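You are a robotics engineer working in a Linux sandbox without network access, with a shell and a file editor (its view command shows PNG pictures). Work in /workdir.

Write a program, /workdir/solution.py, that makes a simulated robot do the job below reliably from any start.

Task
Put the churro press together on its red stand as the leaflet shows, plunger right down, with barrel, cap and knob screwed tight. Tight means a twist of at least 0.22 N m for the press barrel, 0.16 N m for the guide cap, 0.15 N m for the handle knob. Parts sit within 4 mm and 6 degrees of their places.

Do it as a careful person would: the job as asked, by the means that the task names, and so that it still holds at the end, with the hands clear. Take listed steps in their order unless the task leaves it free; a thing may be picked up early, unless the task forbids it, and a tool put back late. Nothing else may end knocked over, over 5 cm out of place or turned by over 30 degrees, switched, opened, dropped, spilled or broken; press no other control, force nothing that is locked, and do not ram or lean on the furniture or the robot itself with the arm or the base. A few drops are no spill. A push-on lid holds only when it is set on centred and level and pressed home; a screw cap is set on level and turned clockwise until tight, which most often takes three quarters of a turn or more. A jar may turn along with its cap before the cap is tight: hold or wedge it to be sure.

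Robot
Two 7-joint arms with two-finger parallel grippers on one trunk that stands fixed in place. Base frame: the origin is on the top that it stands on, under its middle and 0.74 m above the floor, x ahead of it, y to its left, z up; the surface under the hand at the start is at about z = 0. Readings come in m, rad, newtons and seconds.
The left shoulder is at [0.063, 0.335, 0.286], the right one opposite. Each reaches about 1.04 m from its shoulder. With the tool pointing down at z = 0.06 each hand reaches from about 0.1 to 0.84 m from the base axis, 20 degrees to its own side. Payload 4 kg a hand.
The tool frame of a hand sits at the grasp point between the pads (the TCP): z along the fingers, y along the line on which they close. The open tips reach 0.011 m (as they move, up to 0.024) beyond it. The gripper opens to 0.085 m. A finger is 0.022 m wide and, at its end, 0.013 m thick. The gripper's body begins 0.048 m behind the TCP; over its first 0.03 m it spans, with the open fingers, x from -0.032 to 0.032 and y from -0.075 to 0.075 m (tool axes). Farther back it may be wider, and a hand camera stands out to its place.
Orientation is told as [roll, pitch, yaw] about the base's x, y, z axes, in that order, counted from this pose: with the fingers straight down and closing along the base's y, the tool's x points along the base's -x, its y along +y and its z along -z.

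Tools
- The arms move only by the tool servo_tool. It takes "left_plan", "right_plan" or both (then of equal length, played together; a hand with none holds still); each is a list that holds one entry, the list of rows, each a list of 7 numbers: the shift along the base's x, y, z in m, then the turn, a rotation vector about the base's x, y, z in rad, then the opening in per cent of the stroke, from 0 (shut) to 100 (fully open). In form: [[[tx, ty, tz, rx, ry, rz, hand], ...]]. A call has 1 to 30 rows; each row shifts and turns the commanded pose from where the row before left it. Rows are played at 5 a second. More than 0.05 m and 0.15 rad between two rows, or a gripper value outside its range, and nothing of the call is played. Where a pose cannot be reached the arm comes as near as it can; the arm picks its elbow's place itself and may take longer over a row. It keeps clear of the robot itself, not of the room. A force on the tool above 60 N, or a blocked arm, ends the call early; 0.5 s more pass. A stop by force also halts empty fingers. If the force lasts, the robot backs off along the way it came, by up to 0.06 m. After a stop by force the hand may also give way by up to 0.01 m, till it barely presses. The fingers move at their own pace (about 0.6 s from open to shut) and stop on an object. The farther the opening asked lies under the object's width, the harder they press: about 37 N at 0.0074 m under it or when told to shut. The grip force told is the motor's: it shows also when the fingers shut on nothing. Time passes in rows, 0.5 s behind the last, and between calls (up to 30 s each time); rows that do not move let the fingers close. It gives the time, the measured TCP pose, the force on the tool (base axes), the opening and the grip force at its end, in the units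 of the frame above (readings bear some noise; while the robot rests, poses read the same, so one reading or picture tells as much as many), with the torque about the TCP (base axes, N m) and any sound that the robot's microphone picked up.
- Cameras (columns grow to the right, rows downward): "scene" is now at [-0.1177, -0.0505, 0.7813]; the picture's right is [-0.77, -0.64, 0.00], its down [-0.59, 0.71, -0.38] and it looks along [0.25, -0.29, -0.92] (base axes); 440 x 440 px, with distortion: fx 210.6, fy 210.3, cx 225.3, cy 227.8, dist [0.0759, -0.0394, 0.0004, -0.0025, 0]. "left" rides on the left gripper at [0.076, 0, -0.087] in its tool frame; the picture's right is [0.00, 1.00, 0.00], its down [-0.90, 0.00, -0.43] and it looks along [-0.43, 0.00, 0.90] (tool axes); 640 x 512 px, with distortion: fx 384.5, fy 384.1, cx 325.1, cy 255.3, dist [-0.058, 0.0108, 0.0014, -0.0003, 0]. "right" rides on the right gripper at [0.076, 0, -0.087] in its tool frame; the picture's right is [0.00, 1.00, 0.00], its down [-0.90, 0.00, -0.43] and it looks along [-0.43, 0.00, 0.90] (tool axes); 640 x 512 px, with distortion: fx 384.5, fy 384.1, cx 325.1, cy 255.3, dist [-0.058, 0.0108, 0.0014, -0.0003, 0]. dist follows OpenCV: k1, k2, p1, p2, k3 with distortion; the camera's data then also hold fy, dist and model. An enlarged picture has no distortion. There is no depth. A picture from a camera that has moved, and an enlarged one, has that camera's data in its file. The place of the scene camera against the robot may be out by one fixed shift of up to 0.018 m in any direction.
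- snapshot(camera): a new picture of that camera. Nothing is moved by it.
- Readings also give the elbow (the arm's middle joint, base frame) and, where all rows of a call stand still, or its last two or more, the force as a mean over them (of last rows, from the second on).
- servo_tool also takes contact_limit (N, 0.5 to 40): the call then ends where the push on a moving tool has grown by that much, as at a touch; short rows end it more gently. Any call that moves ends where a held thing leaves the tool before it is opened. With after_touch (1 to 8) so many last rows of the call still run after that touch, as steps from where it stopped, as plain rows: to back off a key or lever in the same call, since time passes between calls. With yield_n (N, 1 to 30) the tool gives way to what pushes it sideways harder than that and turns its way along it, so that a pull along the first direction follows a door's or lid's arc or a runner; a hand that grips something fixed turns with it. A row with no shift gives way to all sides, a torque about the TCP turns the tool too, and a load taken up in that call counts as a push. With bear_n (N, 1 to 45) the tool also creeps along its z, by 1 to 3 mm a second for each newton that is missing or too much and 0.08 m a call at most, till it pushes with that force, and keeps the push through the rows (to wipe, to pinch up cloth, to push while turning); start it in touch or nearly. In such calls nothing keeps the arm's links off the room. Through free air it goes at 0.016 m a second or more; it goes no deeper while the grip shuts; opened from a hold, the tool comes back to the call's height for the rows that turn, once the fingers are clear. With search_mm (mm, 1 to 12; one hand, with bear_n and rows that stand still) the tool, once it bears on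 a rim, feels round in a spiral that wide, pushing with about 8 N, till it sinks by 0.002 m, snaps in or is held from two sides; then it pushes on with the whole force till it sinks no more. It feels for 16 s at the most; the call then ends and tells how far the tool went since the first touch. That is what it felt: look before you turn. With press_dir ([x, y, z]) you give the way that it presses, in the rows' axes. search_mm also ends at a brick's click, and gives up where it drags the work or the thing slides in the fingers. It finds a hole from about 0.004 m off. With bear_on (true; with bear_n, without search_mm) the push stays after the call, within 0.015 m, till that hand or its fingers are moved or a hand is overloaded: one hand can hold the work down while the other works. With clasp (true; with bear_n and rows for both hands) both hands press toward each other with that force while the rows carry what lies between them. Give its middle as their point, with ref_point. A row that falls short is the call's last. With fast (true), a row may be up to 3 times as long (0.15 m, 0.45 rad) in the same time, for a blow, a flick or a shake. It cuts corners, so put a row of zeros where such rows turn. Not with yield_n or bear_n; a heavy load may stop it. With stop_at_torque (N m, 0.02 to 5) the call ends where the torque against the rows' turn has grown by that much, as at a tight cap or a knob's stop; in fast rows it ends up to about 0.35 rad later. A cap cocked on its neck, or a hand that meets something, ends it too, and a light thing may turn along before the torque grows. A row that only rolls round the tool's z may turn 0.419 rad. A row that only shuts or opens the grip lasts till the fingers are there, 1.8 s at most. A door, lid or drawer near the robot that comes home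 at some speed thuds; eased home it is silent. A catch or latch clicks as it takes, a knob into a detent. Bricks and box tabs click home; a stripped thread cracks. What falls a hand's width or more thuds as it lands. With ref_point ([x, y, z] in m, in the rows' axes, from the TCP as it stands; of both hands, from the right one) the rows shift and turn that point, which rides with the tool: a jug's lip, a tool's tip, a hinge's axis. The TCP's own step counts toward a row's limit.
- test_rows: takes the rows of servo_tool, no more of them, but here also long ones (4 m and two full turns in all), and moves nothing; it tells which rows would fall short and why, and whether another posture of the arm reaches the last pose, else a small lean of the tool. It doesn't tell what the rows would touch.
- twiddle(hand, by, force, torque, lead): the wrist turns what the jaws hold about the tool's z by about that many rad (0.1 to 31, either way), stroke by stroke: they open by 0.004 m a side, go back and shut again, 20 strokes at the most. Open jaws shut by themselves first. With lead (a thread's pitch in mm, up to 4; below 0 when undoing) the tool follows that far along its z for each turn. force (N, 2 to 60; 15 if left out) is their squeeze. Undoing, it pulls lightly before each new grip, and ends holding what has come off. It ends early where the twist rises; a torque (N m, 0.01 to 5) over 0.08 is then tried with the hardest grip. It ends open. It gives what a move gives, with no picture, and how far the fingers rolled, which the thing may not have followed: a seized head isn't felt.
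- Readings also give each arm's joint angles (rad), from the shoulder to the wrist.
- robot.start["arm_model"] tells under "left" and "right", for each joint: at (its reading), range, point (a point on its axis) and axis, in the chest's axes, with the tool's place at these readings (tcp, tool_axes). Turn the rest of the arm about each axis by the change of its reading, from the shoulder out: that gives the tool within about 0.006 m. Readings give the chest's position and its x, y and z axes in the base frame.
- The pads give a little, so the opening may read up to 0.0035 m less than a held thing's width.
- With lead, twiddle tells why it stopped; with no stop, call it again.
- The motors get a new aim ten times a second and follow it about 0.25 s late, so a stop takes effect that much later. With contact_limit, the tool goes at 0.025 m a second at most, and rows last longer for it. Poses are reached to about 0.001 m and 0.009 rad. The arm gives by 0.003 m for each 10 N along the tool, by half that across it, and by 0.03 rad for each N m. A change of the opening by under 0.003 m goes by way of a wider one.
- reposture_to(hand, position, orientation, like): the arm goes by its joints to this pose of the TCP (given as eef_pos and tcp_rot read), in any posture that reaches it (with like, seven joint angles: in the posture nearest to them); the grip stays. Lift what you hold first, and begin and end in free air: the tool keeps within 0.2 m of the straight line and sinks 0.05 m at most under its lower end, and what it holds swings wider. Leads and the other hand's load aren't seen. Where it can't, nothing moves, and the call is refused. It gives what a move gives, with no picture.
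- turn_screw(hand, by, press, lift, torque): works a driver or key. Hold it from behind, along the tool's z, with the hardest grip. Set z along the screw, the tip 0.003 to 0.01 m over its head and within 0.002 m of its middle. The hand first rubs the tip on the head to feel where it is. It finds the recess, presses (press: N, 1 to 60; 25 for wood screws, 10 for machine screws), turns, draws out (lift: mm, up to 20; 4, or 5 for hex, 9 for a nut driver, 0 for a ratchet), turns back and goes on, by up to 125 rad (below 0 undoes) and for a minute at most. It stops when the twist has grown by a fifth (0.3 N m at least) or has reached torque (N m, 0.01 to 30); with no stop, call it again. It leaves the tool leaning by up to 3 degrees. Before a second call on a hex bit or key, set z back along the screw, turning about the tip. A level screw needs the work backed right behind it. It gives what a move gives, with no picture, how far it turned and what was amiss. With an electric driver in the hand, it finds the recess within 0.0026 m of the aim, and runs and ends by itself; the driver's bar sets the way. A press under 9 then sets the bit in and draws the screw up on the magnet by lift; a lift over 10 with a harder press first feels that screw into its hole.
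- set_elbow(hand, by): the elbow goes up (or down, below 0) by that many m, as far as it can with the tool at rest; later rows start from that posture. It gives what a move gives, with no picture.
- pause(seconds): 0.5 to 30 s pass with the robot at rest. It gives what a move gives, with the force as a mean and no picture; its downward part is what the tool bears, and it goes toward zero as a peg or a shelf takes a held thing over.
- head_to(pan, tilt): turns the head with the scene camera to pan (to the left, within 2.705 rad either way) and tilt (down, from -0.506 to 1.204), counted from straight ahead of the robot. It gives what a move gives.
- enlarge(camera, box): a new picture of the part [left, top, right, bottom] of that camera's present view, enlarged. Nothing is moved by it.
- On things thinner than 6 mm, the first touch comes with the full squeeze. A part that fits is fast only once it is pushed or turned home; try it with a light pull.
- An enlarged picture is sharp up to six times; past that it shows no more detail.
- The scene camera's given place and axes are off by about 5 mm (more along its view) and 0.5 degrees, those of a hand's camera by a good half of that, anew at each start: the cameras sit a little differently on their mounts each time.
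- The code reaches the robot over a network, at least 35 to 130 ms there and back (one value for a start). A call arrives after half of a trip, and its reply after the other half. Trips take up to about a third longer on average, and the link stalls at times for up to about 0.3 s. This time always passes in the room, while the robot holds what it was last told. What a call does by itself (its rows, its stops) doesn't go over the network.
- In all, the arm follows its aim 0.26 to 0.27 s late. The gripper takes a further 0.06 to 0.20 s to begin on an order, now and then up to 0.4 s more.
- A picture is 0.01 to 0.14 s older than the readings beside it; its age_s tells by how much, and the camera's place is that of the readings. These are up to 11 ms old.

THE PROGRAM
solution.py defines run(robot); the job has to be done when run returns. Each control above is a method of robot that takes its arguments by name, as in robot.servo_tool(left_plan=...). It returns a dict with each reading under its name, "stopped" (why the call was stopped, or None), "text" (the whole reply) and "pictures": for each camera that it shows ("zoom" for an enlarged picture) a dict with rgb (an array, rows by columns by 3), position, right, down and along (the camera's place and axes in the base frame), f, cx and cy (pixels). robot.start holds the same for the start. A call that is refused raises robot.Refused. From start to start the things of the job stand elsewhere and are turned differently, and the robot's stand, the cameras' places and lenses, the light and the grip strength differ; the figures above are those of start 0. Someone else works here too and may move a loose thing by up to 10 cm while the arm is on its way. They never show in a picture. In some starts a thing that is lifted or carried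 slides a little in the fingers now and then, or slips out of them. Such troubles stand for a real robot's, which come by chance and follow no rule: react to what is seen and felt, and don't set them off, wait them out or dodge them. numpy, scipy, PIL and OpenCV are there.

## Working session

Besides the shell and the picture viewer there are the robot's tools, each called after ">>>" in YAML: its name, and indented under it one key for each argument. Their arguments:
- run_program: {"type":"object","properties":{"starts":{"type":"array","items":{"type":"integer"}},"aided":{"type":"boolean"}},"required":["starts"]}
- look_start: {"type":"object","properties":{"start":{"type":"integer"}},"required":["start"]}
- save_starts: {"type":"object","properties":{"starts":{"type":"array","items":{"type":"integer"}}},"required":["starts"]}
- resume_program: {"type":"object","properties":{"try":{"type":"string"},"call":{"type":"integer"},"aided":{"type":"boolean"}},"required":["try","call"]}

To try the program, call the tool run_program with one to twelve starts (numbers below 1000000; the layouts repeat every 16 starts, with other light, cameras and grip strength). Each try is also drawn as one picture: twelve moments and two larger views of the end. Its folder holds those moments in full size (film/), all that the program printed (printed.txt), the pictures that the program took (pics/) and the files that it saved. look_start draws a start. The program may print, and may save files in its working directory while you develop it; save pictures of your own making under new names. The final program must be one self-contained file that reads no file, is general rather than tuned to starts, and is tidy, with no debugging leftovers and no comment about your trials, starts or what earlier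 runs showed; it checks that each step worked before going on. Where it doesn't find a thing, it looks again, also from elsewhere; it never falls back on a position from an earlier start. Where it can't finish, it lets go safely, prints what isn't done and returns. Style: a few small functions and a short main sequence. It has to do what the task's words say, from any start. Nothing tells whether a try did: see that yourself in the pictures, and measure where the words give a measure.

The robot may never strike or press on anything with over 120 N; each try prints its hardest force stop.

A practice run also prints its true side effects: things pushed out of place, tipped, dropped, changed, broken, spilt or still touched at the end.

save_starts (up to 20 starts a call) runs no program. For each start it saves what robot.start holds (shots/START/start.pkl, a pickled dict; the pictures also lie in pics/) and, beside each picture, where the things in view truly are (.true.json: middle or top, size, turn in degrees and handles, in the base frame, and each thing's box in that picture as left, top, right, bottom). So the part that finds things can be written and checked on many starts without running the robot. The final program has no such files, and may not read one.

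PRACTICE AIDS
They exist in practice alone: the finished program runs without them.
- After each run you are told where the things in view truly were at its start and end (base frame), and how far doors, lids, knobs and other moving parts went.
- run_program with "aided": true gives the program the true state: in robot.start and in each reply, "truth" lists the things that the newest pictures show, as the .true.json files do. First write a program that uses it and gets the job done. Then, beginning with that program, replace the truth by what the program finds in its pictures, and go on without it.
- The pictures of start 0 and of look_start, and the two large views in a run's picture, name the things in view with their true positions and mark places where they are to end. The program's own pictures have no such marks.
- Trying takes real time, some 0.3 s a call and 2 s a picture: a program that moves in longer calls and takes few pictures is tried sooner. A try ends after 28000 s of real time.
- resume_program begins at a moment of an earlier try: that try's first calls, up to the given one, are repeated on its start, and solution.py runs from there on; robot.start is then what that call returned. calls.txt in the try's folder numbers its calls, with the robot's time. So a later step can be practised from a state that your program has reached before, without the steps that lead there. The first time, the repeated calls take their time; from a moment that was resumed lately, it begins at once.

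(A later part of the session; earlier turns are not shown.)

```bash
cd /workdir; cat dev/src/a_geom.py dev/src/b_vision.py
```

```text
"""Assembles the churro press on its stand: nozzle, barrel, plunger, cap, handle, knob.

The nearer arm finds the parts by fitting their outlines to hand-camera pictures, and sets each
one on the stand's axis by touch. The other hand blocks the handle while the knob is tightened.
"""
import contextlib
import functools
import itertools
from dataclasses import dataclass

import cv2
import numpy as np
from scipy import ndimage
from scipy.linalg import block_diag
from scipy.spatial.transform import Rotation

MM = 0.001
X, Y, UP = np.eye(3)


class Failed(Exception):
    """A step did not work; the message says what was seen or felt."""


# ---------------------------------------------------------------- frames


def spin(axis, angle):
    return cv2.Rodrigues(np.asarray(axis, float) * angle)[0]


def turn_between(start, goal):
    return Rotation.from_matrix(goal[:3, :3] @ start[:3, :3].T).as_rotvec()


def frame(place=(0, 0, 0), axes=np.eye(3)):
    pose = np.eye(4)
    pose[:3, :3], pose[:3, 3] = axes, place
    return pose


def inverse(pose):
    return frame(-pose[:3, :3].T @ pose[:3, 3], pose[:3, :3].T)


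def placed(pose, points):
    return points @ pose[:3, :3].T + pose[:3, 3]


def shifted(pose, shift):
    return frame(pose[:3, 3] + shift, pose[:3, :3])


def turned(pose, axes, about):
    return frame(about + axes @ (pose[:3, 3] - about), axes @ pose[:3, :3])


def unit(v):
    return v / (np.linalg.norm(v, axis=-1, keepdims=True) + 1e-12)


def level(angle):
    return np.array([np.cos(angle), np.sin(angle), 0.0])


def heading(v):
    return np.arctan2(v[1], v[0])


def wrap(angle, period=2 * np.pi):
    return (angle + period / 2) % period - period / 2


def tilt(pose):
    return np.arccos(np.clip(pose[2, 2], -1, 1))


# ---------------------------------------------------------------- shapes (sizes in mm)


def strokes(starts, ends, step):
    """Points and directions along straight lines."""
    points, along = [np.zeros((0, 3))], [np.zeros((0, 3))]
    for a, b in zip(starts, ends):
        count = int(np.linalg.norm(b - a) / step + 0.6)
        points.append(a + np.outer((np.arange(count) + 0.5) / max(count, 1), b - a))
        along.append(np.tile(unit(b - a), (count, 1)))
    return np.vstack(points), np.vstack(along)


class Turned:
    """A solid of revolution: its profile as (z, r) from foot to top, and the rims that show as edges."""

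    def __init__(self, profile, rims=(), sides=True):
        self.z, self.r = np.array(profile).T * MM
        self.rims, self.sides = np.array(rims).reshape(-1, 2) * MM, sides
        self.corners = np.array([r * level(a) + z * UP for z, r in zip(self.z, self.r) for a in np.arange(8) * np.pi / 4])

    def holds(self, points, skin):
        z, r = points[..., 2], np.hypot(points[..., 0], points[..., 1])
        return (z > self.z[0] + skin) & (z < self.z[-1] - skin) & (r < np.interp(z, self.z, self.r) - skin)

    def distance(self, points):
        z, r = points[..., 2, None], np.hypot(points[..., 0], points[..., 1])[..., None]
        over = np.maximum(self.z[:-1] - z, z - self.z[1:])
        out = r - np.maximum(self.r[:-1], self.r[1:])
        gap = np.hypot(np.maximum(over, 0), np.maximum(out, 0)) + np.minimum(np.maximum(over, out), 0)
        return gap.min(-1)

    def edges(self, eye, step):
        starts, ends = [], []
        for z0, z1, r0, r1 in zip(self.z, self.z[1:], self.r, self.r[1:]):
            if self.sides and z1 - z0 > 2 * MM:
                cosine = (r0 + (r1 - r0) / (z1 - z0) * (eye[2] - z0)) / (np.hypot(eye[0], eye[1]) + 1e-9)
                for side in (-1, 1) if abs(cosine) < 1 else ():
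                    out = level(heading(eye) + side * np.arccos(cosine))
                    starts.append(r0 * out + z0 * UP)
                    ends.append(r1 * out + z1 * UP)
        found = [strokes(starts, ends, step)]
        for z, r in self.rims:
            a = np.linspace(0, 2 * np.pi, max(int(2 * np.pi * r / step), 8), endpoint=False)
            found.append((np.c_[r * np.cos(a), r * np.sin(a), z + 0 * a], np.c_[-np.sin(a), np.cos(a), 0 * a]))
        return [np.vstack(part) for part in zip(*found)]

    def skin(self, step):
        rings = [(z, np.interp(z, self.z, self.r)) for z in np.arange(self.z[0], self.z[-1], 2 * step)]
        return Turned([(0, 0), (1, 0)], np.array(rings + list(zip(self.z, self.r))) / MM, False).edges(UP, step)[0]


class Block:
    """A box between two corners, with rounded edges and with lines drawn on it."""

    def __init__(self, low, high, rounding=0.0, lines=(), sides=True):
        low, high = np.array(low) * MM, np.array(high) * MM
        self.middle, self.half, self.rounding = (low + high) / 2, (high - low) / 2, rounding * MM
        self.lines, self.sides = np.array(lines).reshape(-1, 2, 3) * MM, sides
        self.corners = self.middle + self.half * np.array(list(itertools.product((-1, 1), repeat=3)))

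    def holds(self, points, skin):
        return self.distance(points) < -skin

    def distance(self, points):
        x, y, z = (np.abs(points[..., i] - self.middle[i]) - self.half[i] + self.rounding for i in range(3))
        outside = np.sqrt(np.maximum(x, 0) ** 2 + np.maximum(y, 0) ** 2 + np.maximum(z, 0) ** 2)
        return outside + np.minimum(np.maximum(np.maximum(x, y), z), 0) - self.rounding

    def edges(self, eye, step):
        core, eye = self.half - self.rounding, eye - self.middle
        starts, ends = list(self.lines[:, 0]), list(self.lines[:, 1])
        for i, a, b in itertools.product(range(3), (-1, 1), (-1, 1)) if self.sides else ():
            j, k = (i + 1) % 3, (i + 2) % 3
            if (a * eye[j] > core[j]) != (b * eye[k] > core[k]):
                centre, out, half = np.zeros((3, 3))
                centre[j], centre[k], half[i] = a * core[j], b * core[k], core[i]
                out[j], out[k] = a * abs(eye[k] - centre[k]), b * abs(eye[j] - centre[j])
                centre += self.middle + self.rounding * unit(out)
                starts.append(centre - half)
                ends.append(centre + half)
        return strokes(starts, ends, step)

    def skin(self, step):
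        ticks = [np.linspace(-h, h, int(np.ceil(2 * h / step)) + 1) for h in self.half]
        grid = np.stack(np.meshgrid(*ticks), -1).reshape(-1, 3)
        return self.middle + grid[(np.abs(grid) > self.half - 1e-6).any(1)]


def polygon(count, radius, centre):
    corners = [centre + radius * level((2 * i + 1) * np.pi / count) for i in range(count)]
    return list(zip(corners, corners[1:] + corners[:1]))


BOLTS = sum((polygon(12, 6.2, (x, y, 12.1)) for x in (-71, 41) for y in (-56, 56)), [])
SHAPES = {
    "stand": [
        Block((-84.5, -69.5, 0), (54.5, 69.5, 8), 1, BOLTS),
        Turned([(72, 37), (87, 37), (87, 34.2), (96, 34.2)], [(96, 34.15)], sides=False),
        Block((-80, -19, 72), (-30, 19, 87), sides=False),
        Block((-80, -19, 7), (-56, 19, 87), sides=False),
    ],
    "nozzle": [
        Turned(
            [(0, 11.3), (30, 17.4), (30, 26.4), (33, 26.4), (33, 22.8), (47.6, 22.8), (49, 21.2)],
            [(0, 11.3), (30.2, 26.4), (33.2, 26.5), (47.6, 22.8), (49.4, 19.3)],
        )
    ],
    "barrel": [Turned([(0, 27), (114.2, 27)], [(0, 27), (115, 27.2), (114.2, 24)])],
    "plunger": [
        Turned(
            [(1, 23), (3, 23.4), (11, 23.4), (11, 6), (138, 6), (138, 5.5), (156, 5.5), (156, 3), (165, 3)],
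            [(1, 23), (11, 23.4)],
        )
    ],
    "cap": [Turned([(0, 31.4), (12, 31.4), (12, 19), (28.4, 19)], [(0, 31.4), (12, 31.5), (28.4, 19), (29.2, 6.4)])],
    "handle": [Block((-65, -11, 0), (65, 11, 19), 5, polygon(4, 6.7, (0, 0, 18.9)) + polygon(4, 6.7, (0, 0, 0)))],
    "knob": [
        Turned(
            [(0, 8.8), (11, 8.8), (14, 14.7), (25, 14.8), (29, 10.7)],
            [(0, 8.8), (14, 14.7), (25, 14.8), (29, 10.7)],
        )
    ],
    "rest": [Block((-34, -34, 0), (34, 34, 34), 0.5, polygon(4, 48, (0, 0, 34))), Turned([(0, 18), (34, 18)], [(34, 18)], False)],
    "arm base": [Turned([(0, 52), (700, 52)])],
}
SKINS = {name: np.vstack([solid.skin(5 * MM) for solid in shape]) for name, shape in SHAPES.items()}
RAY_STEPS = np.geomspace(1.0, 170, 16) * MM


def edges_seen(shape, pose, eye, step, others):
    """Points and directions of the edges that neither the shape itself nor the others hide from the eye."""
    edges = [solid.edges(placed(inverse(pose), eye), step) for solid in shape]
    points, along = (np.vstack(part) for part in zip(*edges))
    points, along = placed(pose, points), along @ pose[:3, :3].T
    rays, seen = points[:, None] + unit(eye - points)[:, None] * RAY_STEPS[:, None], np.ones(len(points), bool)
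    for solids, place in [(shape, pose), *others]:
        local = placed(inverse(place), rays)
        seen &= ~np.any([solid.holds(local, 0.2 * MM).any(1) for solid in solids], axis=0)
    return points[seen], along[seen]


def distance(shape, pose, points):
    local = placed(inverse(pose), points)
    return np.min([solid.distance(local) for solid in shape], axis=0)


def reach_of_tips(width):
    """How far the fingertips stand beyond the grasp point at this opening."""
    return 0.011 + 0.93 * (np.sqrt(0.0571**2 - (width / 2 - 0.0049) ** 2) - 0.043)


@functools.lru_cache
def hand_shape(width):
    """The gripper in its tool frame; the two finger ends come first."""
    w, tip = width / MM / 2, reach_of_tips(width) / MM
    sided = [
        ((-11, w, tip - 38), (11, w + 13, tip)),
        ((-15, w + 2, tip - 55), (15, w + 30, tip - 36)),
        ((-19, w * 0.6 + 1, tip - 72), (19, w + 16, tip - 46)),
        ((-14, 58, -92), (14, 75, -31)),
    ]
    blocks = [
        Block((low[0], min(s * low[1], s * high[1]), low[2]), (high[0], max(s * low[1], s * high[1]), high[2]))
        for low, high in sided
        for s in (1, -1)
    ]
    return blocks + [
        Block((-19, -36, -100), (19, 36, -47)),
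        Block((-55, -16, -118), (96, 16, -82)),
        Block((30, -47, -165), (78, 47, -140)),
        Turned([(-330, 39), (-100, 39)]),
    ]


# ---------------------------------------------------------------- pictures

# Colours against the table's wood, with their spreads: log(red/green), log(green/blue), log(brightness).
TINTS = {
    "wood": ((0, 0, -0.15), (0.04, 0.06, 0.5)),
    "floor": ((0.03, -0.2, -0.85), (0.07, 0.08, 0.4)),
    "stand": ((0.52, -0.27, -0.48), (0.3, 0.15, 0.5)),
    "nozzle": ((0.12, 0.46, -0.62), (0.15, 0.3, 0.6)),
    "barrel": ((-0.03, -0.13, -0.24), (0.12, 0.15, 0.5)),
    "plunger": ((-0.07, -0.19, -0.12), (0.12, 0.15, 0.5)),
    "cap": ((0.5, -0.15, -0.46), (0.3, 0.15, 0.5)),
    "handle": ((0.09, 0.12, -0.14), (0.06, 0.08, 0.4)),
    "knob": ((-0.03, -0.14, -0.85), (0.15, 0.2, 0.4)),
    "rest": ((0.11, 0.12, -0.2), (0.06, 0.08, 0.5)),
}
WOOD = unit(np.array([0.71, 0.57, 0.39]))
CONTRAST = 2.4 * np.eye(3) - 1.6 * np.outer(WOOD, WOOD)  # stresses changes of colour over shadows on the wood


def likeness(tint, name):
    middle, spread = np.float32(TINTS[name])
    return np.exp(-0.5 * (((tint - middle) / spread) ** 2).sum(-1))


def sample(image, pixels, mode=cv2.INTER_LINEAR):
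    return cv2.remap(image, np.ascontiguousarray(pixels, np.float32), None, mode)


class Camera:
    """What is learnt about a hand camera: the correction of its given pose, and how it shows the wood."""

    def __init__(self):
        self.mount, self.wood = np.eye(4), None


class View:
    """One undistorted hand-camera picture; `fixed` lists the (shape, pose) pairs that may hide things."""

    def __init__(self, picture, tool, width, camera, fixed=()):
        self.lens = np.array([[picture["f"], 0, picture["cx"]], [0, picture.get("fy", picture["f"]), picture["cy"]], UP])
        bend = np.array(picture.get("dist", [0.0] * 5))
        self.rgb = cv2.undistort(np.ascontiguousarray(picture["rgb"]), self.lens, bend)
        axes = np.array([picture["right"], picture["down"], picture["along"]]).T
        self.given = frame(picture["position"], Rotation.from_matrix(axes).as_matrix())
        self.tool, self.camera, self.fixed = tool, camera, fixed
        self.clear = self.beside_fingers(width)
        self.tint = self.tint_against_wood()
        self.slopes, self.field = self.slopes_at(0.7), self.edge_field(1.0, 6.0)

    @property
    def pose(self):
        return self.given @ self.camera.mount

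    @property
    def eye(self):
        return self.pose[:3, 3]

    def project(self, points):
        local = placed(inverse(self.pose), points)
        return (local / np.maximum(local[..., 2:], 0.01)) @ self.lens[:2].T

    def shows(self, points):
        return sample(self.clear, self.project(points)[None], cv2.INTER_NEAREST)[0] > 0

    def beside_fingers(self, width):
        clear = np.zeros(self.rgb.shape[:2], np.uint8)
        clear[2:-2, 2:-2] = 1
        for block in hand_shape(width)[:9]:
            corners = self.project(placed(self.tool, block.corners)).round().astype(np.int32)
            cv2.fillConvexPoly(clear, cv2.convexHull(corners), 0)
        return cv2.erode(clear, np.ones((9, 9), np.uint8))

    def tint_against_wood(self):
        logs = np.log(cv2.blur(self.rgb, (3, 3)).astype(np.float32) + 8)
        tint = np.dstack([logs[..., 0] - logs[..., 1], logs[..., 1] - logs[..., 2], logs.mean(-1)])
        if self.camera.wood is None:
            woody = (np.abs(tint - (0.25, 0.45, 5.0)) < (0.17, 0.22, 0.7)).all(-1)
            self.camera.wood = np.median(tint[woody], axis=0) if woody.mean() > 0.05 else None
        return tint - (np.float32([0.23, 0.39, 4.9]) if self.camera.wood is None else self.camera.wood)

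    def slopes_at(self, blur):
        smooth = cv2.GaussianBlur(cv2.transform(self.rgb.astype(np.float32), CONTRAST), (0, 0), blur)
        return cv2.Scharr(smooth, -1, 1, 0, scale=1 / 32), cv2.Scharr(smooth, -1, 0, 1, scale=1 / 32)

    def edge_field(self, blur, faint):
        """Each pixel's edge direction as a doubled angle, of length 0 (plain) to 1 (sharp edge)."""
        gx, gy = self.slopes_at(blur)
        xx, xy, yy = (np.einsum("ijk,ijk->ij", a, b) for a, b in ((gx, gx), (gx, gy), (gy, gy)))
        field = np.dstack([xx - yy, 2 * xy]) * (self.clear / (xx + yy + faint**2))[..., None]
        return cv2.GaussianBlur(field.astype(np.float32), (0, 0), 0.8)

    def outline(self, name, pose, step):
        """The thing's edges that face the camera: their points, pixels and normals in the picture."""
        points, along = edges_seen(SHAPES[name], pose, self.eye, step, self.fixed)
        pixels = self.project(points)
        return points, pixels, unit(self.project(points + along * MM) - pixels)[:, ::-1] * (1, -1)

    def colour_match(self, name, pose):
        points = placed(pose, SKINS[name])
        points = points[self.shows(points)]
        if len(points) < 10:
            return 0.0
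        return likeness(np.median(sample(self.tint, self.project(points)[None])[0], axis=0), name)


# ---------------------------------------------------------------- fitting outlines to pictures

ON_TABLE = np.diag([0.01, 0.01, 0, 0, 0, 0.2])
ANYHOW = np.diag([0.01, 0.01, 0.01, 0.15, 0.15, 0.2])


def doubled(normals):
    nx, ny = normals.T
    return np.c_[nx * nx - ny * ny, 2 * nx * ny].astype(np.float32).ravel()


def nearest_edges(view, pixels, normals, reach):
    """The offset and the strength of the edge found along each normal."""
    offsets = np.arange(-reach - 1, reach + 1.01, 0.5)
    gx, gy = (sample(slope, pixels[:, None] + offsets[:, None] * normals[:, None]) for slope in view.slopes)
    nx, ny = normals.T[..., None, None]
    power = np.linalg.norm(gx * nx + gy * ny, axis=-1)
    askew = np.linalg.norm(gy * nx - gx * ny, axis=-1)[:, 1:-1]
    before, here, after = power[:, :-2], power[:, 1:-1], power[:, 2:]
    peaks = here * ((here >= before) & (here > after) & (askew < 0.5 * here + 0.5))
    merit = peaks / (peaks + 25) * np.exp(-0.5 * (offsets[1:-1] / (0.7 * reach)) ** 2)
    best = np.arange(len(pixels)), merit.argmax(1)
    between = 0.25 * (before - after)[best] / np.minimum((before + after - 2 * here)[best], -1e-6)
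    return offsets[1:-1][best[1]] + np.clip(between, -0.5, 0.5), peaks[best]


def slid_edges(view, pixels, normals, reach):
    """The offsets along the normals for the shift and scale that suit the whole outline best."""
    ticks, field = np.linspace(-reach, reach, 25), view.edge_field(reach / 12, 120 / reach)
    shifts = np.stack(np.meshgrid(ticks, ticks), -1).reshape(-1, 1, 2)
    moves = np.vstack([shifts + growth * (pixels - pixels.mean(0)) for growth in (-0.04, -0.02, 0, 0.02, 0.04)])
    few = slice(None, None, 1 + len(pixels) // 120)
    scores = sample(field, pixels[few] + moves[:, few]).reshape(len(moves), -1) @ doubled(normals[few])
    best = moves[(scores * np.exp(-0.2 * (moves[:, few] ** 2).sum(2).mean(1) / reach**2)).argmax()]
    return (normals * best).sum(1)


def edge_equations(view, name, pose, reach):
    """Equations for a small move of the thing (6) and of the camera on its mount (6), and the edges' support."""
    step = max(MM, np.linalg.norm(view.eye - pose[:3, 3]) * 0.008)
    points, pixels, normals = view.outline(name, pose, step)
    clear = view.shows(points) if len(points) else np.zeros(0, bool)
    if clear.sum() < 10:
        return np.zeros((0, 12)), np.zeros(0), np.zeros(0), 0.0
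    points, pixels, normals = points[clear], pixels[clear], normals[clear]
    if reach > 8:
        offsets = slid_edges(view, pixels, normals, reach)
        firm = weights = np.full(len(points), 0.5)
    else:
        offsets, power = nearest_edges(view, pixels, normals, reach)
        firm = power**2 / (power**2 + 5.0**2)
        weights = firm / (1 + (offsets / (0.35 * reach)) ** 2) ** 2
    local = placed(inverse(view.pose), points)
    pull = np.c_[normals, -(normals * local[:, :2]).sum(1) / local[:, 2]] * view.lens[0, 0] / local[:, 2:]
    push = pull @ view.pose[:3, :3].T
    rows = np.c_[push, np.cross(points - pose[:3, 3], push), -pull, -np.cross(local, pull)]
    return rows, offsets, weights, firm @ np.exp(-0.5 * offsets**2) / (len(points) + 0.2 * len(clear))


def nudged(pose, move):
    return frame(pose[:3, 3] + move[:3], spin(move[3:], 1.0) @ pose[:3, :3])


def fit(name, pose, views, slack=ON_TABLE, reaches=(5, 4, 3, 2, 2, 1.5), mount_slack=(0,) * 6):
    """Moves the thing's outline onto the edges in the pictures; the columns of `slack` are its likely moves.

    With `mount_slack` the camera's mount is corrected as well. Returns the pose and each picture's support.
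    """
    basis, camera = block_diag(slack, np.diag(mount_slack)), views[0].camera
    total = np.zeros(basis.shape[1])
    for reach in reaches:
        parts = [edge_equations(view, name, pose, reach) for view in views]
        rows, offsets, weights = (np.concatenate([part[i] for part in parts]) for i in range(3))
        rows = rows @ basis
        move = np.linalg.solve(rows.T * weights @ rows + np.eye(len(total)), rows.T * weights @ offsets - total)
        total += move
        pose = nudged(pose, basis[:6] @ move)
        camera.mount = camera.mount @ nudged(np.eye(4), basis[6:] @ move)
    return pose, np.array([part[3] for part in parts])


# ---------------------------------------------------------------- finding things on the table

RESTING_TILTS = {
    "nozzle": (63, 104, 180),
    "barrel": (90,),
    "plunger": (97,),
    "cap": (90, 127, 180),
    "handle": (90,),
    "knob": (67, 90, 180),
}
TILE, CELL = 0.096, 0.004
TICKS = np.arange(-TILE / 2, TILE / 2 - 1e-6, CELL, dtype=np.float32)


def best_views(scores):
    """One score from several pictures: a thing has to show in two or three of them."""
    weights = np.array([1.0, 1.0, 0.5])[: len(scores)]
    return np.tensordot(weights / weights.sum(), -np.sort(-np.asarray(scores), axis=0)[: len(weights)], 1)


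def tile_scores(name, pose, view):
    """How well the outline lies on edges, for each small shift of the pose along the table."""
    if (np.abs(view.project(pose[:3, 3]) - view.lens[:2, 2]) > (380, 320)).any():
        return np.zeros((len(TICKS), len(TICKS)))
    points, pixels, normals = view.outline(name, pose, 0.007)
    if len(points) < 10:
        return np.zeros((len(TICKS), len(TICKS)))
    dx, dy = (np.float32(view.project(points + d) - view.project(points - d)) / 0.06 for d in (X * 0.03, Y * 0.03))
    grid = (np.float32(pixels) + TICKS[:, None, None] * dx)[:, None] + TICKS[:, None, None] * dy
    found = sample(view.field, grid.reshape(-1, len(points), 2)).reshape(len(TICKS), len(TICKS), -1)
    return found @ doubled(normals) / len(points)


def coloured_tiles(name, views, centre, radius):
    """The middles of those squares of table round the centre where the thing's colour shows."""
    count = np.ceil(radius / TILE - 0.5)
    steps = np.arange(-count, count + 1) * TILE
    tiles = np.array([(centre[0] + x, centre[1] + y, 0) for x in steps for y in steps])
    cells = np.array([(x, y, 0.015) for x in TICKS[::2] for y in TICKS[::2]])
    maps = [cv2.blur(likeness(view.tint, name) * view.clear, (7, 7)) for view in views]
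    shown = best_views([sample(m, view.project(tiles[:, None] + cells)) for m, view in zip(maps, views)])
    return tiles[shown.max(1) > 0.35]


def candidates(name, attitudes, views, tiles, count=5):
    """The likeliest poses in the tiles, for the given attitudes (poses over the origin)."""
    found, chosen = [], []
    for tile, attitude in itertools.product(tiles, attitudes):
        scores = best_views([tile_scores(name, shifted(attitude, tile), view) for view in views])
        i, j = np.unravel_index(scores.argmax(), scores.shape)
        found.append((scores[i, j], shifted(attitude, tile + (TICKS[i], TICKS[j], 0))))
    for _, pose in sorted(found, key=lambda item: -item[0]):
        apart = [(np.abs(pose - other)[:3] @ (0.03, 0.03, 0.03, 1)).max() for other in chosen]
        if len(chosen) < count and min(apart, default=1) > 0.015:
            chosen.append(pose)
    return chosen


def judged(name, pose, views, slack=ON_TABLE):
    """The fitted pose and how sure it is, from edges and colour; a pose sunk into the table counts for nothing."""
    fits = [fit(name, pose, views, slack, (*first, 5, 4, 3, 2, 2, 1.5)) for first in ((), (12, 8, 8, 6))]
    pose, support = max(fits, key=lambda item: best_views(item[1]))
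    colour = np.sqrt([view.colour_match(name, pose) for view in views])
    return pose, float(best_views(support * colour)) * (placed(pose, SKINS[name])[:, 2].min() > -0.003)


def standing(name):
    """The attitudes in which a thing stands on its foot."""
    turns = {"stand": range(0, 90, 15), "handle": range(0, 180, 10), "rest": range(0, 90, 15)}.get(name, [0])
    return [frame(axes=spin(UP, np.radians(turn))) for turn in turns]


def fallen(name):
    """The other attitudes in which a part comes to rest, each with its middle over the origin."""
    attitudes = []
    for tipped in RESTING_TILTS[name]:
        for turn in range(0, 1 if tipped == 180 else 180 if name in ("barrel", "handle") else 360, 12):
            axes = spin(UP, np.radians(turn)) @ spin(X, np.radians(tipped))
            skin = SKINS[name] @ axes.T
            attitudes.append(frame(-np.append(skin.mean(0)[:2], skin[:, 2].min()), axes))
    return attitudes


def best_of(name, poses, views, slack=ON_TABLE):
    return max((judged(name, pose, views, slack) for pose in poses), key=lambda item: item[1], default=(None, 0.0))


def find(name, views, centre, radius, attitudes, slack=ON_TABLE):
    return best_of(name, candidates(name, attitudes, views, coloured_tiles(name, views, centre, radius)), views, slack)


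def clutter(views, known, centre):
    """Points on whatever else stands on the table: the space through which no picture shows wood or floor."""
    ticks = np.arange(-0.4, 0.4, 0.01), np.arange(-0.55, 0.55, 0.01), np.arange(0.005, 0.28, 0.015)
    grid = np.stack(np.meshgrid(*ticks, indexing="ij"), -1) + centre * (1, 1, 0)
    seen, empty = np.zeros(grid.shape[:3]), np.zeros(grid.shape[:3], bool)
    for view in views:
        bare = np.maximum(likeness(view.tint, "wood"), likeness(view.tint, "floor")) > 0.4
        bare = cv2.erode(np.uint8(bare) * view.clear, np.ones((5, 5), np.uint8))
        pixels = view.project(grid.reshape(len(grid), -1, 3))
        seen += sample(view.clear, pixels, cv2.INTER_NEAREST).reshape(seen.shape)
        empty |= sample(bare, pixels, cv2.INTER_NEAREST).reshape(seen.shape) > 0
    solid = ~empty & (seen > 0)
    solid[..., 0] &= (seen[..., 0] > 1) & (np.min([distance(*thing, grid[:, :, 0]) for thing in known], 0) > 0.025)
    solid[..., 0] = ndimage.binary_opening(solid[..., 0], np.ones((3, 3)))
    solid = np.logical_and.accumulate(solid, axis=2)
    return grid[solid & ~ndimage.binary_erosion(solid, border_value=1)]
```

```bash
cd /workdir; cat dev/src/c_arm.py dev/src/d_bench.py
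```

```text
# ---------------------------------------------------------------- arms

STROKE = 0.085
FLIP = np.diag([-1.0, 1.0, -1.0])


def pointing(direction, lean=0.0):
    """Tool axes with the fingers down, the camera toward `direction` and the wrist leaning that way."""
    return spin(UP, direction) @ spin(Y, lean) @ np.diag([1.0, -1.0, -1.0])


class Arm:
    """One arm: its readings, its kinematics and its moves. Both arms share one dict of readings."""

    def __init__(self, robot, side, readings):
        self.robot, self.side, self.readings = robot, side, readings
        self.camera, self.opening = Camera(), STROKE
        model, chain, joints = readings["arm_model"][side], np.eye(4), []
        chest = frame(readings["chest position"], np.array(readings["chest axes"]).T)
        for angle, point, axis in zip(model["at"], np.array(model["point"]), unit(np.array(model["axis"]))):
            joints.append((placed(chest @ chain, point), (chest @ chain)[:3, :3] @ axis))
            chain = chain @ turned(np.eye(4), spin(axis, -angle), point)
        self.upright = chest @ chain @ frame(model["tcp"], np.array(model["tool_axes"]).T)
        self.shoulder = np.append(joints[0][0][:2], joints[1][0][2])
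        self.links = np.diff([joints[i][0][2] for i in (1, 3, 5)] + [self.upright[2, 3]])
        self.signs = np.sign([axis.sum() for _, axis in joints])
        self.limits = np.array(model["range"]).T

    @property
    def pose(self):
        axes = Rotation.from_euler("xyz", self.readings[f"{self.side}_tcp_rot"]).as_matrix() @ FLIP
        return frame(self.readings[f"{self.side}_eef_pos"], axes)

    @property
    def width(self):
        return self.readings[f"{self.side}_width"]

    def bearing(self, point):
        return heading(point - self.shoulder)

    def lookout(self, bearing, out, height):
        return frame(self.shoulder * (1, 1, 0) + out * level(bearing) + height * UP, pointing(bearing))

    def posture(self, pose, margin=0.04):
        """The joint angles for this pose with the elbow on top, or None where it is out of reach."""
        upper, fore, hand = self.links
        wrist = pose[:3, 3] - hand * pose[:3, 2] - self.shoulder
        span = np.linalg.norm(wrist)
        if not upper - fore < span < upper + fore:
            return None
        elbow = np.arccos((span**2 - upper**2 - fore**2) / (2 * upper * fore))
        lift = np.arccos(wrist[2] / span) - np.arccos((upper**2 + span**2 - fore**2) / (2 * upper * span))
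        rest = (spin(UP, heading(wrist)) @ spin(Y, lift + elbow)).T @ pose[:3, :3] @ self.upright[:3, :3].T
        roll, bend, twist = heading(rest[:, 2]), np.arccos(np.clip(rest[2, 2], -1, 1)), np.arctan2(rest[2, 1], -rest[2, 0])
        if abs(roll) > 2.1:
            roll, bend, twist = roll + np.pi, -bend, twist + np.pi
        angles = wrap(np.array([heading(wrist), lift, 0, elbow, roll, bend, twist]) * self.signs)
        return angles if ((angles > self.limits[0] + margin) & (angles < self.limits[1] - margin)).all() else None

    def can_follow(self, poses):
        """Whether the arm reaches these poses one after the other, without turning a joint over."""
        postures = [self.posture(pose) for pose in poses]
        return all(angles is not None for angles in postures) and (np.abs(np.diff(postures, axis=0)) < 1).all()

    def path(self, start, goal, shares):
        """Poses on the way from start to goal, swinging round the arm's own base."""
        ends = []
        for pose in (start, goal):
            out, bearing = pose[:3, 3] - self.shoulder, self.bearing(pose[:3, 3])
            ends.append((np.array([bearing, np.hypot(*out[:2]), out[2]]), spin(UP, -bearing) @ pose[:3, :3]))
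        (a, axes), (b, last_axes) = ends
        turn, poses = turn_between(axes, last_axes), []
        for share in shares:
            bearing, out, rise = a + (b - a) * share
            place = self.shoulder + out * level(bearing) + rise * UP
            poses.append(frame(place, spin(UP, bearing) @ spin(turn, share) @ axes))
        return poses

    def call(self, tool, **arguments):
        reply = getattr(self.robot, tool)(**arguments)
        self.readings.update(reply)
        return reply

    def play(self, steps, **options):
        """Plays steps of shift and turn; returns why they were stopped, or None."""
        rows = [[*map(float, step), float(100 * self.opening / STROKE)] for step in steps]
        for first in range(0, len(rows), 30):
            stopped = self.call("servo_tool", **{f"{self.side}_plan": [rows[first : first + 30]]}, **options)["stopped"]
            if stopped:
                return stopped
        return None

    def steps_to(self, goal, shares):
        poses = self.path(self.pose, goal, shares)
        return np.array([np.r_[b[:3, 3] - a[:3, 3], turn_between(a, b)] for a, b in zip(poses, poses[1:])])

    def move(self, goal, pace=(0.045, 0.14), **options):
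        """A smooth move through free air; `pace` is the longest shift and turn of a row."""
        for _ in range(3):
            steps = np.linalg.norm(self.steps_to(goal, np.linspace(0, 1, 21)).reshape(-1, 2, 3), axis=-1)
            count = int(np.ceil((steps.max(0) / pace).max() * 20 * np.pi / 2 + 1e-6))
            steps = self.steps_to(goal, (1 - np.cos(np.linspace(0, np.pi, count + 1))) / 2)
            stopped = self.play(steps, **options)
            if stopped:
                raise Failed(f"a move was stopped: {stopped}")
            if np.linalg.norm(goal[:3, 3] - self.pose[:3, 3]) < 0.004 and np.linalg.norm(turn_between(self.pose, goal)) < 0.03:
                return
        raise Failed(f"the {self.side} hand does not reach {goal[:3, 3].round(3)}")

    def centre(self, goal, point=np.zeros(3)):
        """Small shifts till a point that rides with the tool is where the goal puts it."""
        for _ in range(4):
            error = placed(goal, point) - placed(self.pose, point)
            if np.linalg.norm(error * (1, 1, 0.3)) < 0.35 * MM:
                return
            self.play([np.r_[0.65 * error, 0, 0, 0]])

    def feel(self, shift, force, step=1.5 * MM):
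        """A slow straight move that ends at a touch; returns whether it touched."""
        count = int(np.ceil(np.linalg.norm(shift) / step + 1e-6))
        return bool(self.play([np.r_[shift / count, 0, 0, 0]] * count, contact_limit=force))

    def grip(self, opening):
        self.opening = min(opening, STROKE)
        self.play(np.zeros((3, 6)))

    def load(self):
        """The upward force on the tool at rest."""
        return self.call("pause", seconds=1.0)[f"{self.side}_ft_force"][2]

    def swing(self, goal):
        """Goes to a pose high in free air by the joints, which also sets the elbow back on top."""
        angles = self.posture(goal)
        if angles is None:
            raise Failed(f"the {self.side} hand does not reach {goal[:3, 3].round(3)}")
        turn = Rotation.from_matrix(goal[:3, :3] @ FLIP).as_euler("xyz")
        try:
            self.call("reposture_to", hand=self.side, position=goal[:3, 3].tolist(), orientation=turn.tolist(), like=angles.tolist())
        except self.robot.Refused:
            self.move(goal)

    def look(self, fixed=()):
        self.play(np.zeros((1, 6)))
        picture = self.call("snapshot", camera=self.side)["pictures"][self.side]
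        return View(picture, self.pose, self.width, self.camera, fixed)

# ---------------------------------------------------------------- the bench

HIGH = 0.40  # the hand is over everything at this height
ROOM = 0.02  # the gap that the hand keeps on its way
SURE = 0.27  # the least score at which a thing counts as seen
LOOSE = ("nozzle", "barrel", "plunger", "cap", "handle", "knob", "rest")


def clearance(tool, width, points, held=None):
    """The least gap, up to 0.05 m, from the hand and its load to the points; one to the table counts fourfold."""
    bodies = [(hand_shape(width), tool)] + ([(SHAPES[held[0]], tool @ held[1])] if held else [])
    gaps = [0.05]
    for shape, pose in bodies:
        corners = placed(pose, np.vstack([solid.corners for solid in shape]))
        near = points[((points > corners.min(0) - 0.05) & (points < corners.max(0) + 0.05)).all(1)]
        gaps += [4 * corners[:, 2].min(), distance(shape, pose, near).min(initial=1)]
    return min(gaps)


class Bench:
    """The two arms and what is known of the table: the loose things, the press so far and other clutter."""

    def __init__(self, robot):
        readings = dict(robot.start)
        arms = [Arm(robot, side, readings) for side in ("left", "right")]
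        self.hand, self.helper = arms if readings["pictures"]["scene"]["along"][1] > 0 else arms[::-1]
        self.loose, self.press, self.clutter = {}, {}, np.zeros((0, 3))
        self.held = None  # the part's name and its pose in the tool's frame
        self.taken_from = None  # the pose in which the held part was picked up
        self.way_back = []  # the poses by which the other hand leaves the press

    @property
    def stand(self):
        return self.press["stand"]

    def on_axis(self, height):
        return self.stand[:3, 3] + height * UP

    def look(self):
        return self.hand.look([(SHAPES[name], pose) for name, pose in self.press.items()])

    def things(self):
        bases = [("arm base", frame(arm.shoulder * (1, 1, 0))) for arm in (self.hand, self.helper)]
        return [*self.loose.items(), *self.press.items(), *bases]

    def points(self, without=None):
        return np.vstack([placed(pose, SKINS[name]) for name, pose in self.things() if name != without])

    def route(self, goal):
        """The lowest way up, across and down that the arm can follow and that keeps clear of everything."""
        hand, points = self.hand, np.vstack([self.points(), self.clutter])

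        def room(poses):
            if not hand.can_follow(poses):
                return -1
            return min(clearance(pose, max(hand.width, hand.opening), points, self.held) for pose in poses)

        ups, downs = ([shifted(p, z * UP) for z in np.arange(0, max(HIGH - p[2, 3], 0.01), 0.03)] for p in (hand.pose, goal))
        rooms = [[room([pose]) for pose in column] for column in (ups, downs)]
        enough, best, way = min(ROOM, *map(max, rooms)) - 0.003, -0.005, None
        for i, j in sorted(itertools.product(range(len(ups)), range(len(downs))), key=sum):
            if best < enough and best + 0.002 < min(rooms[0][i], rooms[1][j]):
                gap = room(hand.path(ups[i], downs[j], np.linspace(0, 1, 19)))
                if gap > best:
                    best, way = gap, [ups[i]] * (i > 0) + [downs[j]] * (j > 0) + [goal]
        return way

    def travel(self, goal):
        """Follows the route to the goal, or where there is none, goes by way of a high pose."""
        hand = self.hand
        for stop in [goal] if self.route(goal) else [hand.lookout(hand.bearing(goal[:3, 3]), 0.33, HIGH), goal]:
            way = self.route(stop)
            if way is None:
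                raise Failed(f"there is no free way to {goal[:3, 3].round(3)}")
            for pose in way:
                hand.move(pose, (0.025, 0.1) if self.held else (0.045, 0.14))

    def overlook(self, bearing, out):
        """Brings the open hand high over the table, with the elbow on top."""
        goal, self.hand.opening = self.hand.lookout(bearing, out, HIGH), STROKE
        if self.press:
            self.travel(goal)
        self.hand.swing(goal)


# ---------------------------------------------------------------- looking


def sweep(bench, out):
    """Pictures of the table all round the working arm."""
    hand, views = bench.hand, []
    bearings = np.radians([110, 74, 38, 2, -34, -70]) * np.sign(hand.shoulder[1])
    bench.overlook(bearings[0], out)
    for bearing in bearings:
        hand.move(hand.lookout(bearing, out, HIGH))
        views.append(bench.look())
    return views


def close_views(bench, place):
    """Pictures of a place from three sides, from as near as the hand safely gets."""
    hand, points, views = bench.hand, np.vstack([bench.points(), bench.clutter]), []
    for turn in (1.2, 0, -1.2):
        direction = hand.bearing(place) + turn
        for height, back in itertools.product(np.arange(0.2, HIGH + 0.01, 0.05), (0.06, 0.12)):
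            pose = frame(place * (1, 1, 0) + back * level(direction) + height * UP, pointing(direction))
            usable = height > place[2] + 0.1 and abs(hand.bearing(pose[:3, 3])) < 1.75 and hand.can_follow([pose])
            if usable and clearance(pose, STROKE, points) > 2 * ROOM:
                bench.travel(pose)
                views.append(bench.look())
                break
    return views


def measure_stand(bench, views):
    """Finds the stand, then measures it and the camera's mount together in close pictures."""
    hand, mount_slack = bench.hand, [3 * MM] * 3 + [0.006] * 3
    plate, sure = find("stand", views, hand.shoulder + 0.1 * X, 0.5, standing("stand"))
    if sure < SURE / 2:
        return False
    tries = []
    for quarter in range(4):
        pose = turned(plate, spin(UP, quarter * np.pi / 2), placed(plate, SHAPES["stand"][0].middle))
        hand.camera.mount = np.eye(4)
        pose, support = fit("stand", pose, views, reaches=(12, 5, 4, 3, 2), mount_slack=mount_slack)
        tries.append((best_views(support), pose, hand.camera.mount))
    _, pose, hand.camera.mount = max(tries, key=lambda item: item[0])
    bearing = hand.bearing(pose[:3, 3])
    hand.move(frame(pose[:3, 3] + HIGH * UP, pointing(bearing + 1.4)))
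    for turn in (1.4, 0, -1.4):
        hand.move(frame(pose[:3, 3] + 0.23 * UP, pointing(bearing + turn)))
        views.append(hand.look())
    hand.move(frame(pose[:3, 3] + HIGH * UP, pointing(bearing)))
    pose, support = fit("stand", pose, views, reaches=(16, 5, 4, 3, 2, 2, 1.5), mount_slack=mount_slack)
    if support[-3:].min() > 0.4:
        bench.press["stand"] = pose
    return bool(bench.press)


def survey(bench):
    """Parks the other arm, then finds the stand, the loose things and the clutter round them."""
    for out, swap in ((0.36, False), (0.46, False), (0.36, True)):
        if swap:
            bench.hand, bench.helper = bench.helper, bench.hand
        bench.helper.swing(bench.helper.lookout(0, 0.36, HIGH))
        views = sweep(bench, out)
        if measure_stand(bench, views):
            break
    else:
        raise Failed("the stand was not found")
    for name in LOOSE:
        pose, sure = find(name, views[:-3], bench.stand[:3, 3], 0.4, standing(name))
        if sure > SURE:
            bench.loose[name] = pose
    bench.clutter = clutter(views, [(SHAPES[name], pose) for name, pose in bench.things()], bench.stand[:3, 3])


def update(bench, views):
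    """Follows the standing things in new pictures; returns the names of those that were seen."""
    seen = set()
    for name, pose in bench.loose.items():
        if max(view.shows(placed(pose, SKINS[name])).mean() for view in views) < 0.5:
            continue
        found, sure = judged(name, pose, views)
        if sure < SURE:
            found, sure = find(name, views, pose[:3, 3], 0.14, standing(name))
        if sure > SURE:
            bench.loose[name] = found
            seen.add(name)
    return seen


def search(bench, part):
    """Looks all round for a part that may lie anyhow or be lodged on the press, and measures it from close by."""
    name, attitudes = part.name, standing(part.name) + fallen(part.name)
    lodged = [shifted(pose, z * UP) for pose in standing(name) for z in np.arange(part.rest, part.entry + 0.004, 0.007)]

    def guesses(views, centre, radius):
        on_table = candidates(name, attitudes, views, coloured_tiles(name, views, centre, radius), 8)
        return on_table + candidates(name, lodged, views, [bench.on_axis(0)], 3)

    bench.loose.pop(name, None)
    for out in (0.36, 0.46):
        views = sweep(bench, out)
        update(bench, views)
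        rough, sure = best_of(name, guesses(views, bench.on_axis(0), 0.5), views)
        if sure > SURE / 2:
            middle = placed(rough, SKINS[name]).mean(0)
            views = close_views(bench, middle) or views
            poses = [rough, *guesses(views, middle, 0.04)]
            (flat, flat_sure), (free, free_sure) = (best_of(name, poses, views, slack) for slack in (ON_TABLE, ANYHOW))
            if max(flat_sure, free_sure) > 1.2 * SURE:
                bench.loose[name] = free if free_sure > flat_sure + 0.04 else flat
                return
    raise Failed(f"the {name} is nowhere to be seen")


def seen_again(bench, name):
    """Looks for a thing from over its last place."""
    hand, place = bench.hand, bench.loose[name][:3, 3]
    bench.overlook(hand.bearing(place), np.clip(np.linalg.norm((place - hand.shoulder)[:2]) + 0.08, 0.28, 0.46))
    return name in update(bench, [bench.look()])
```

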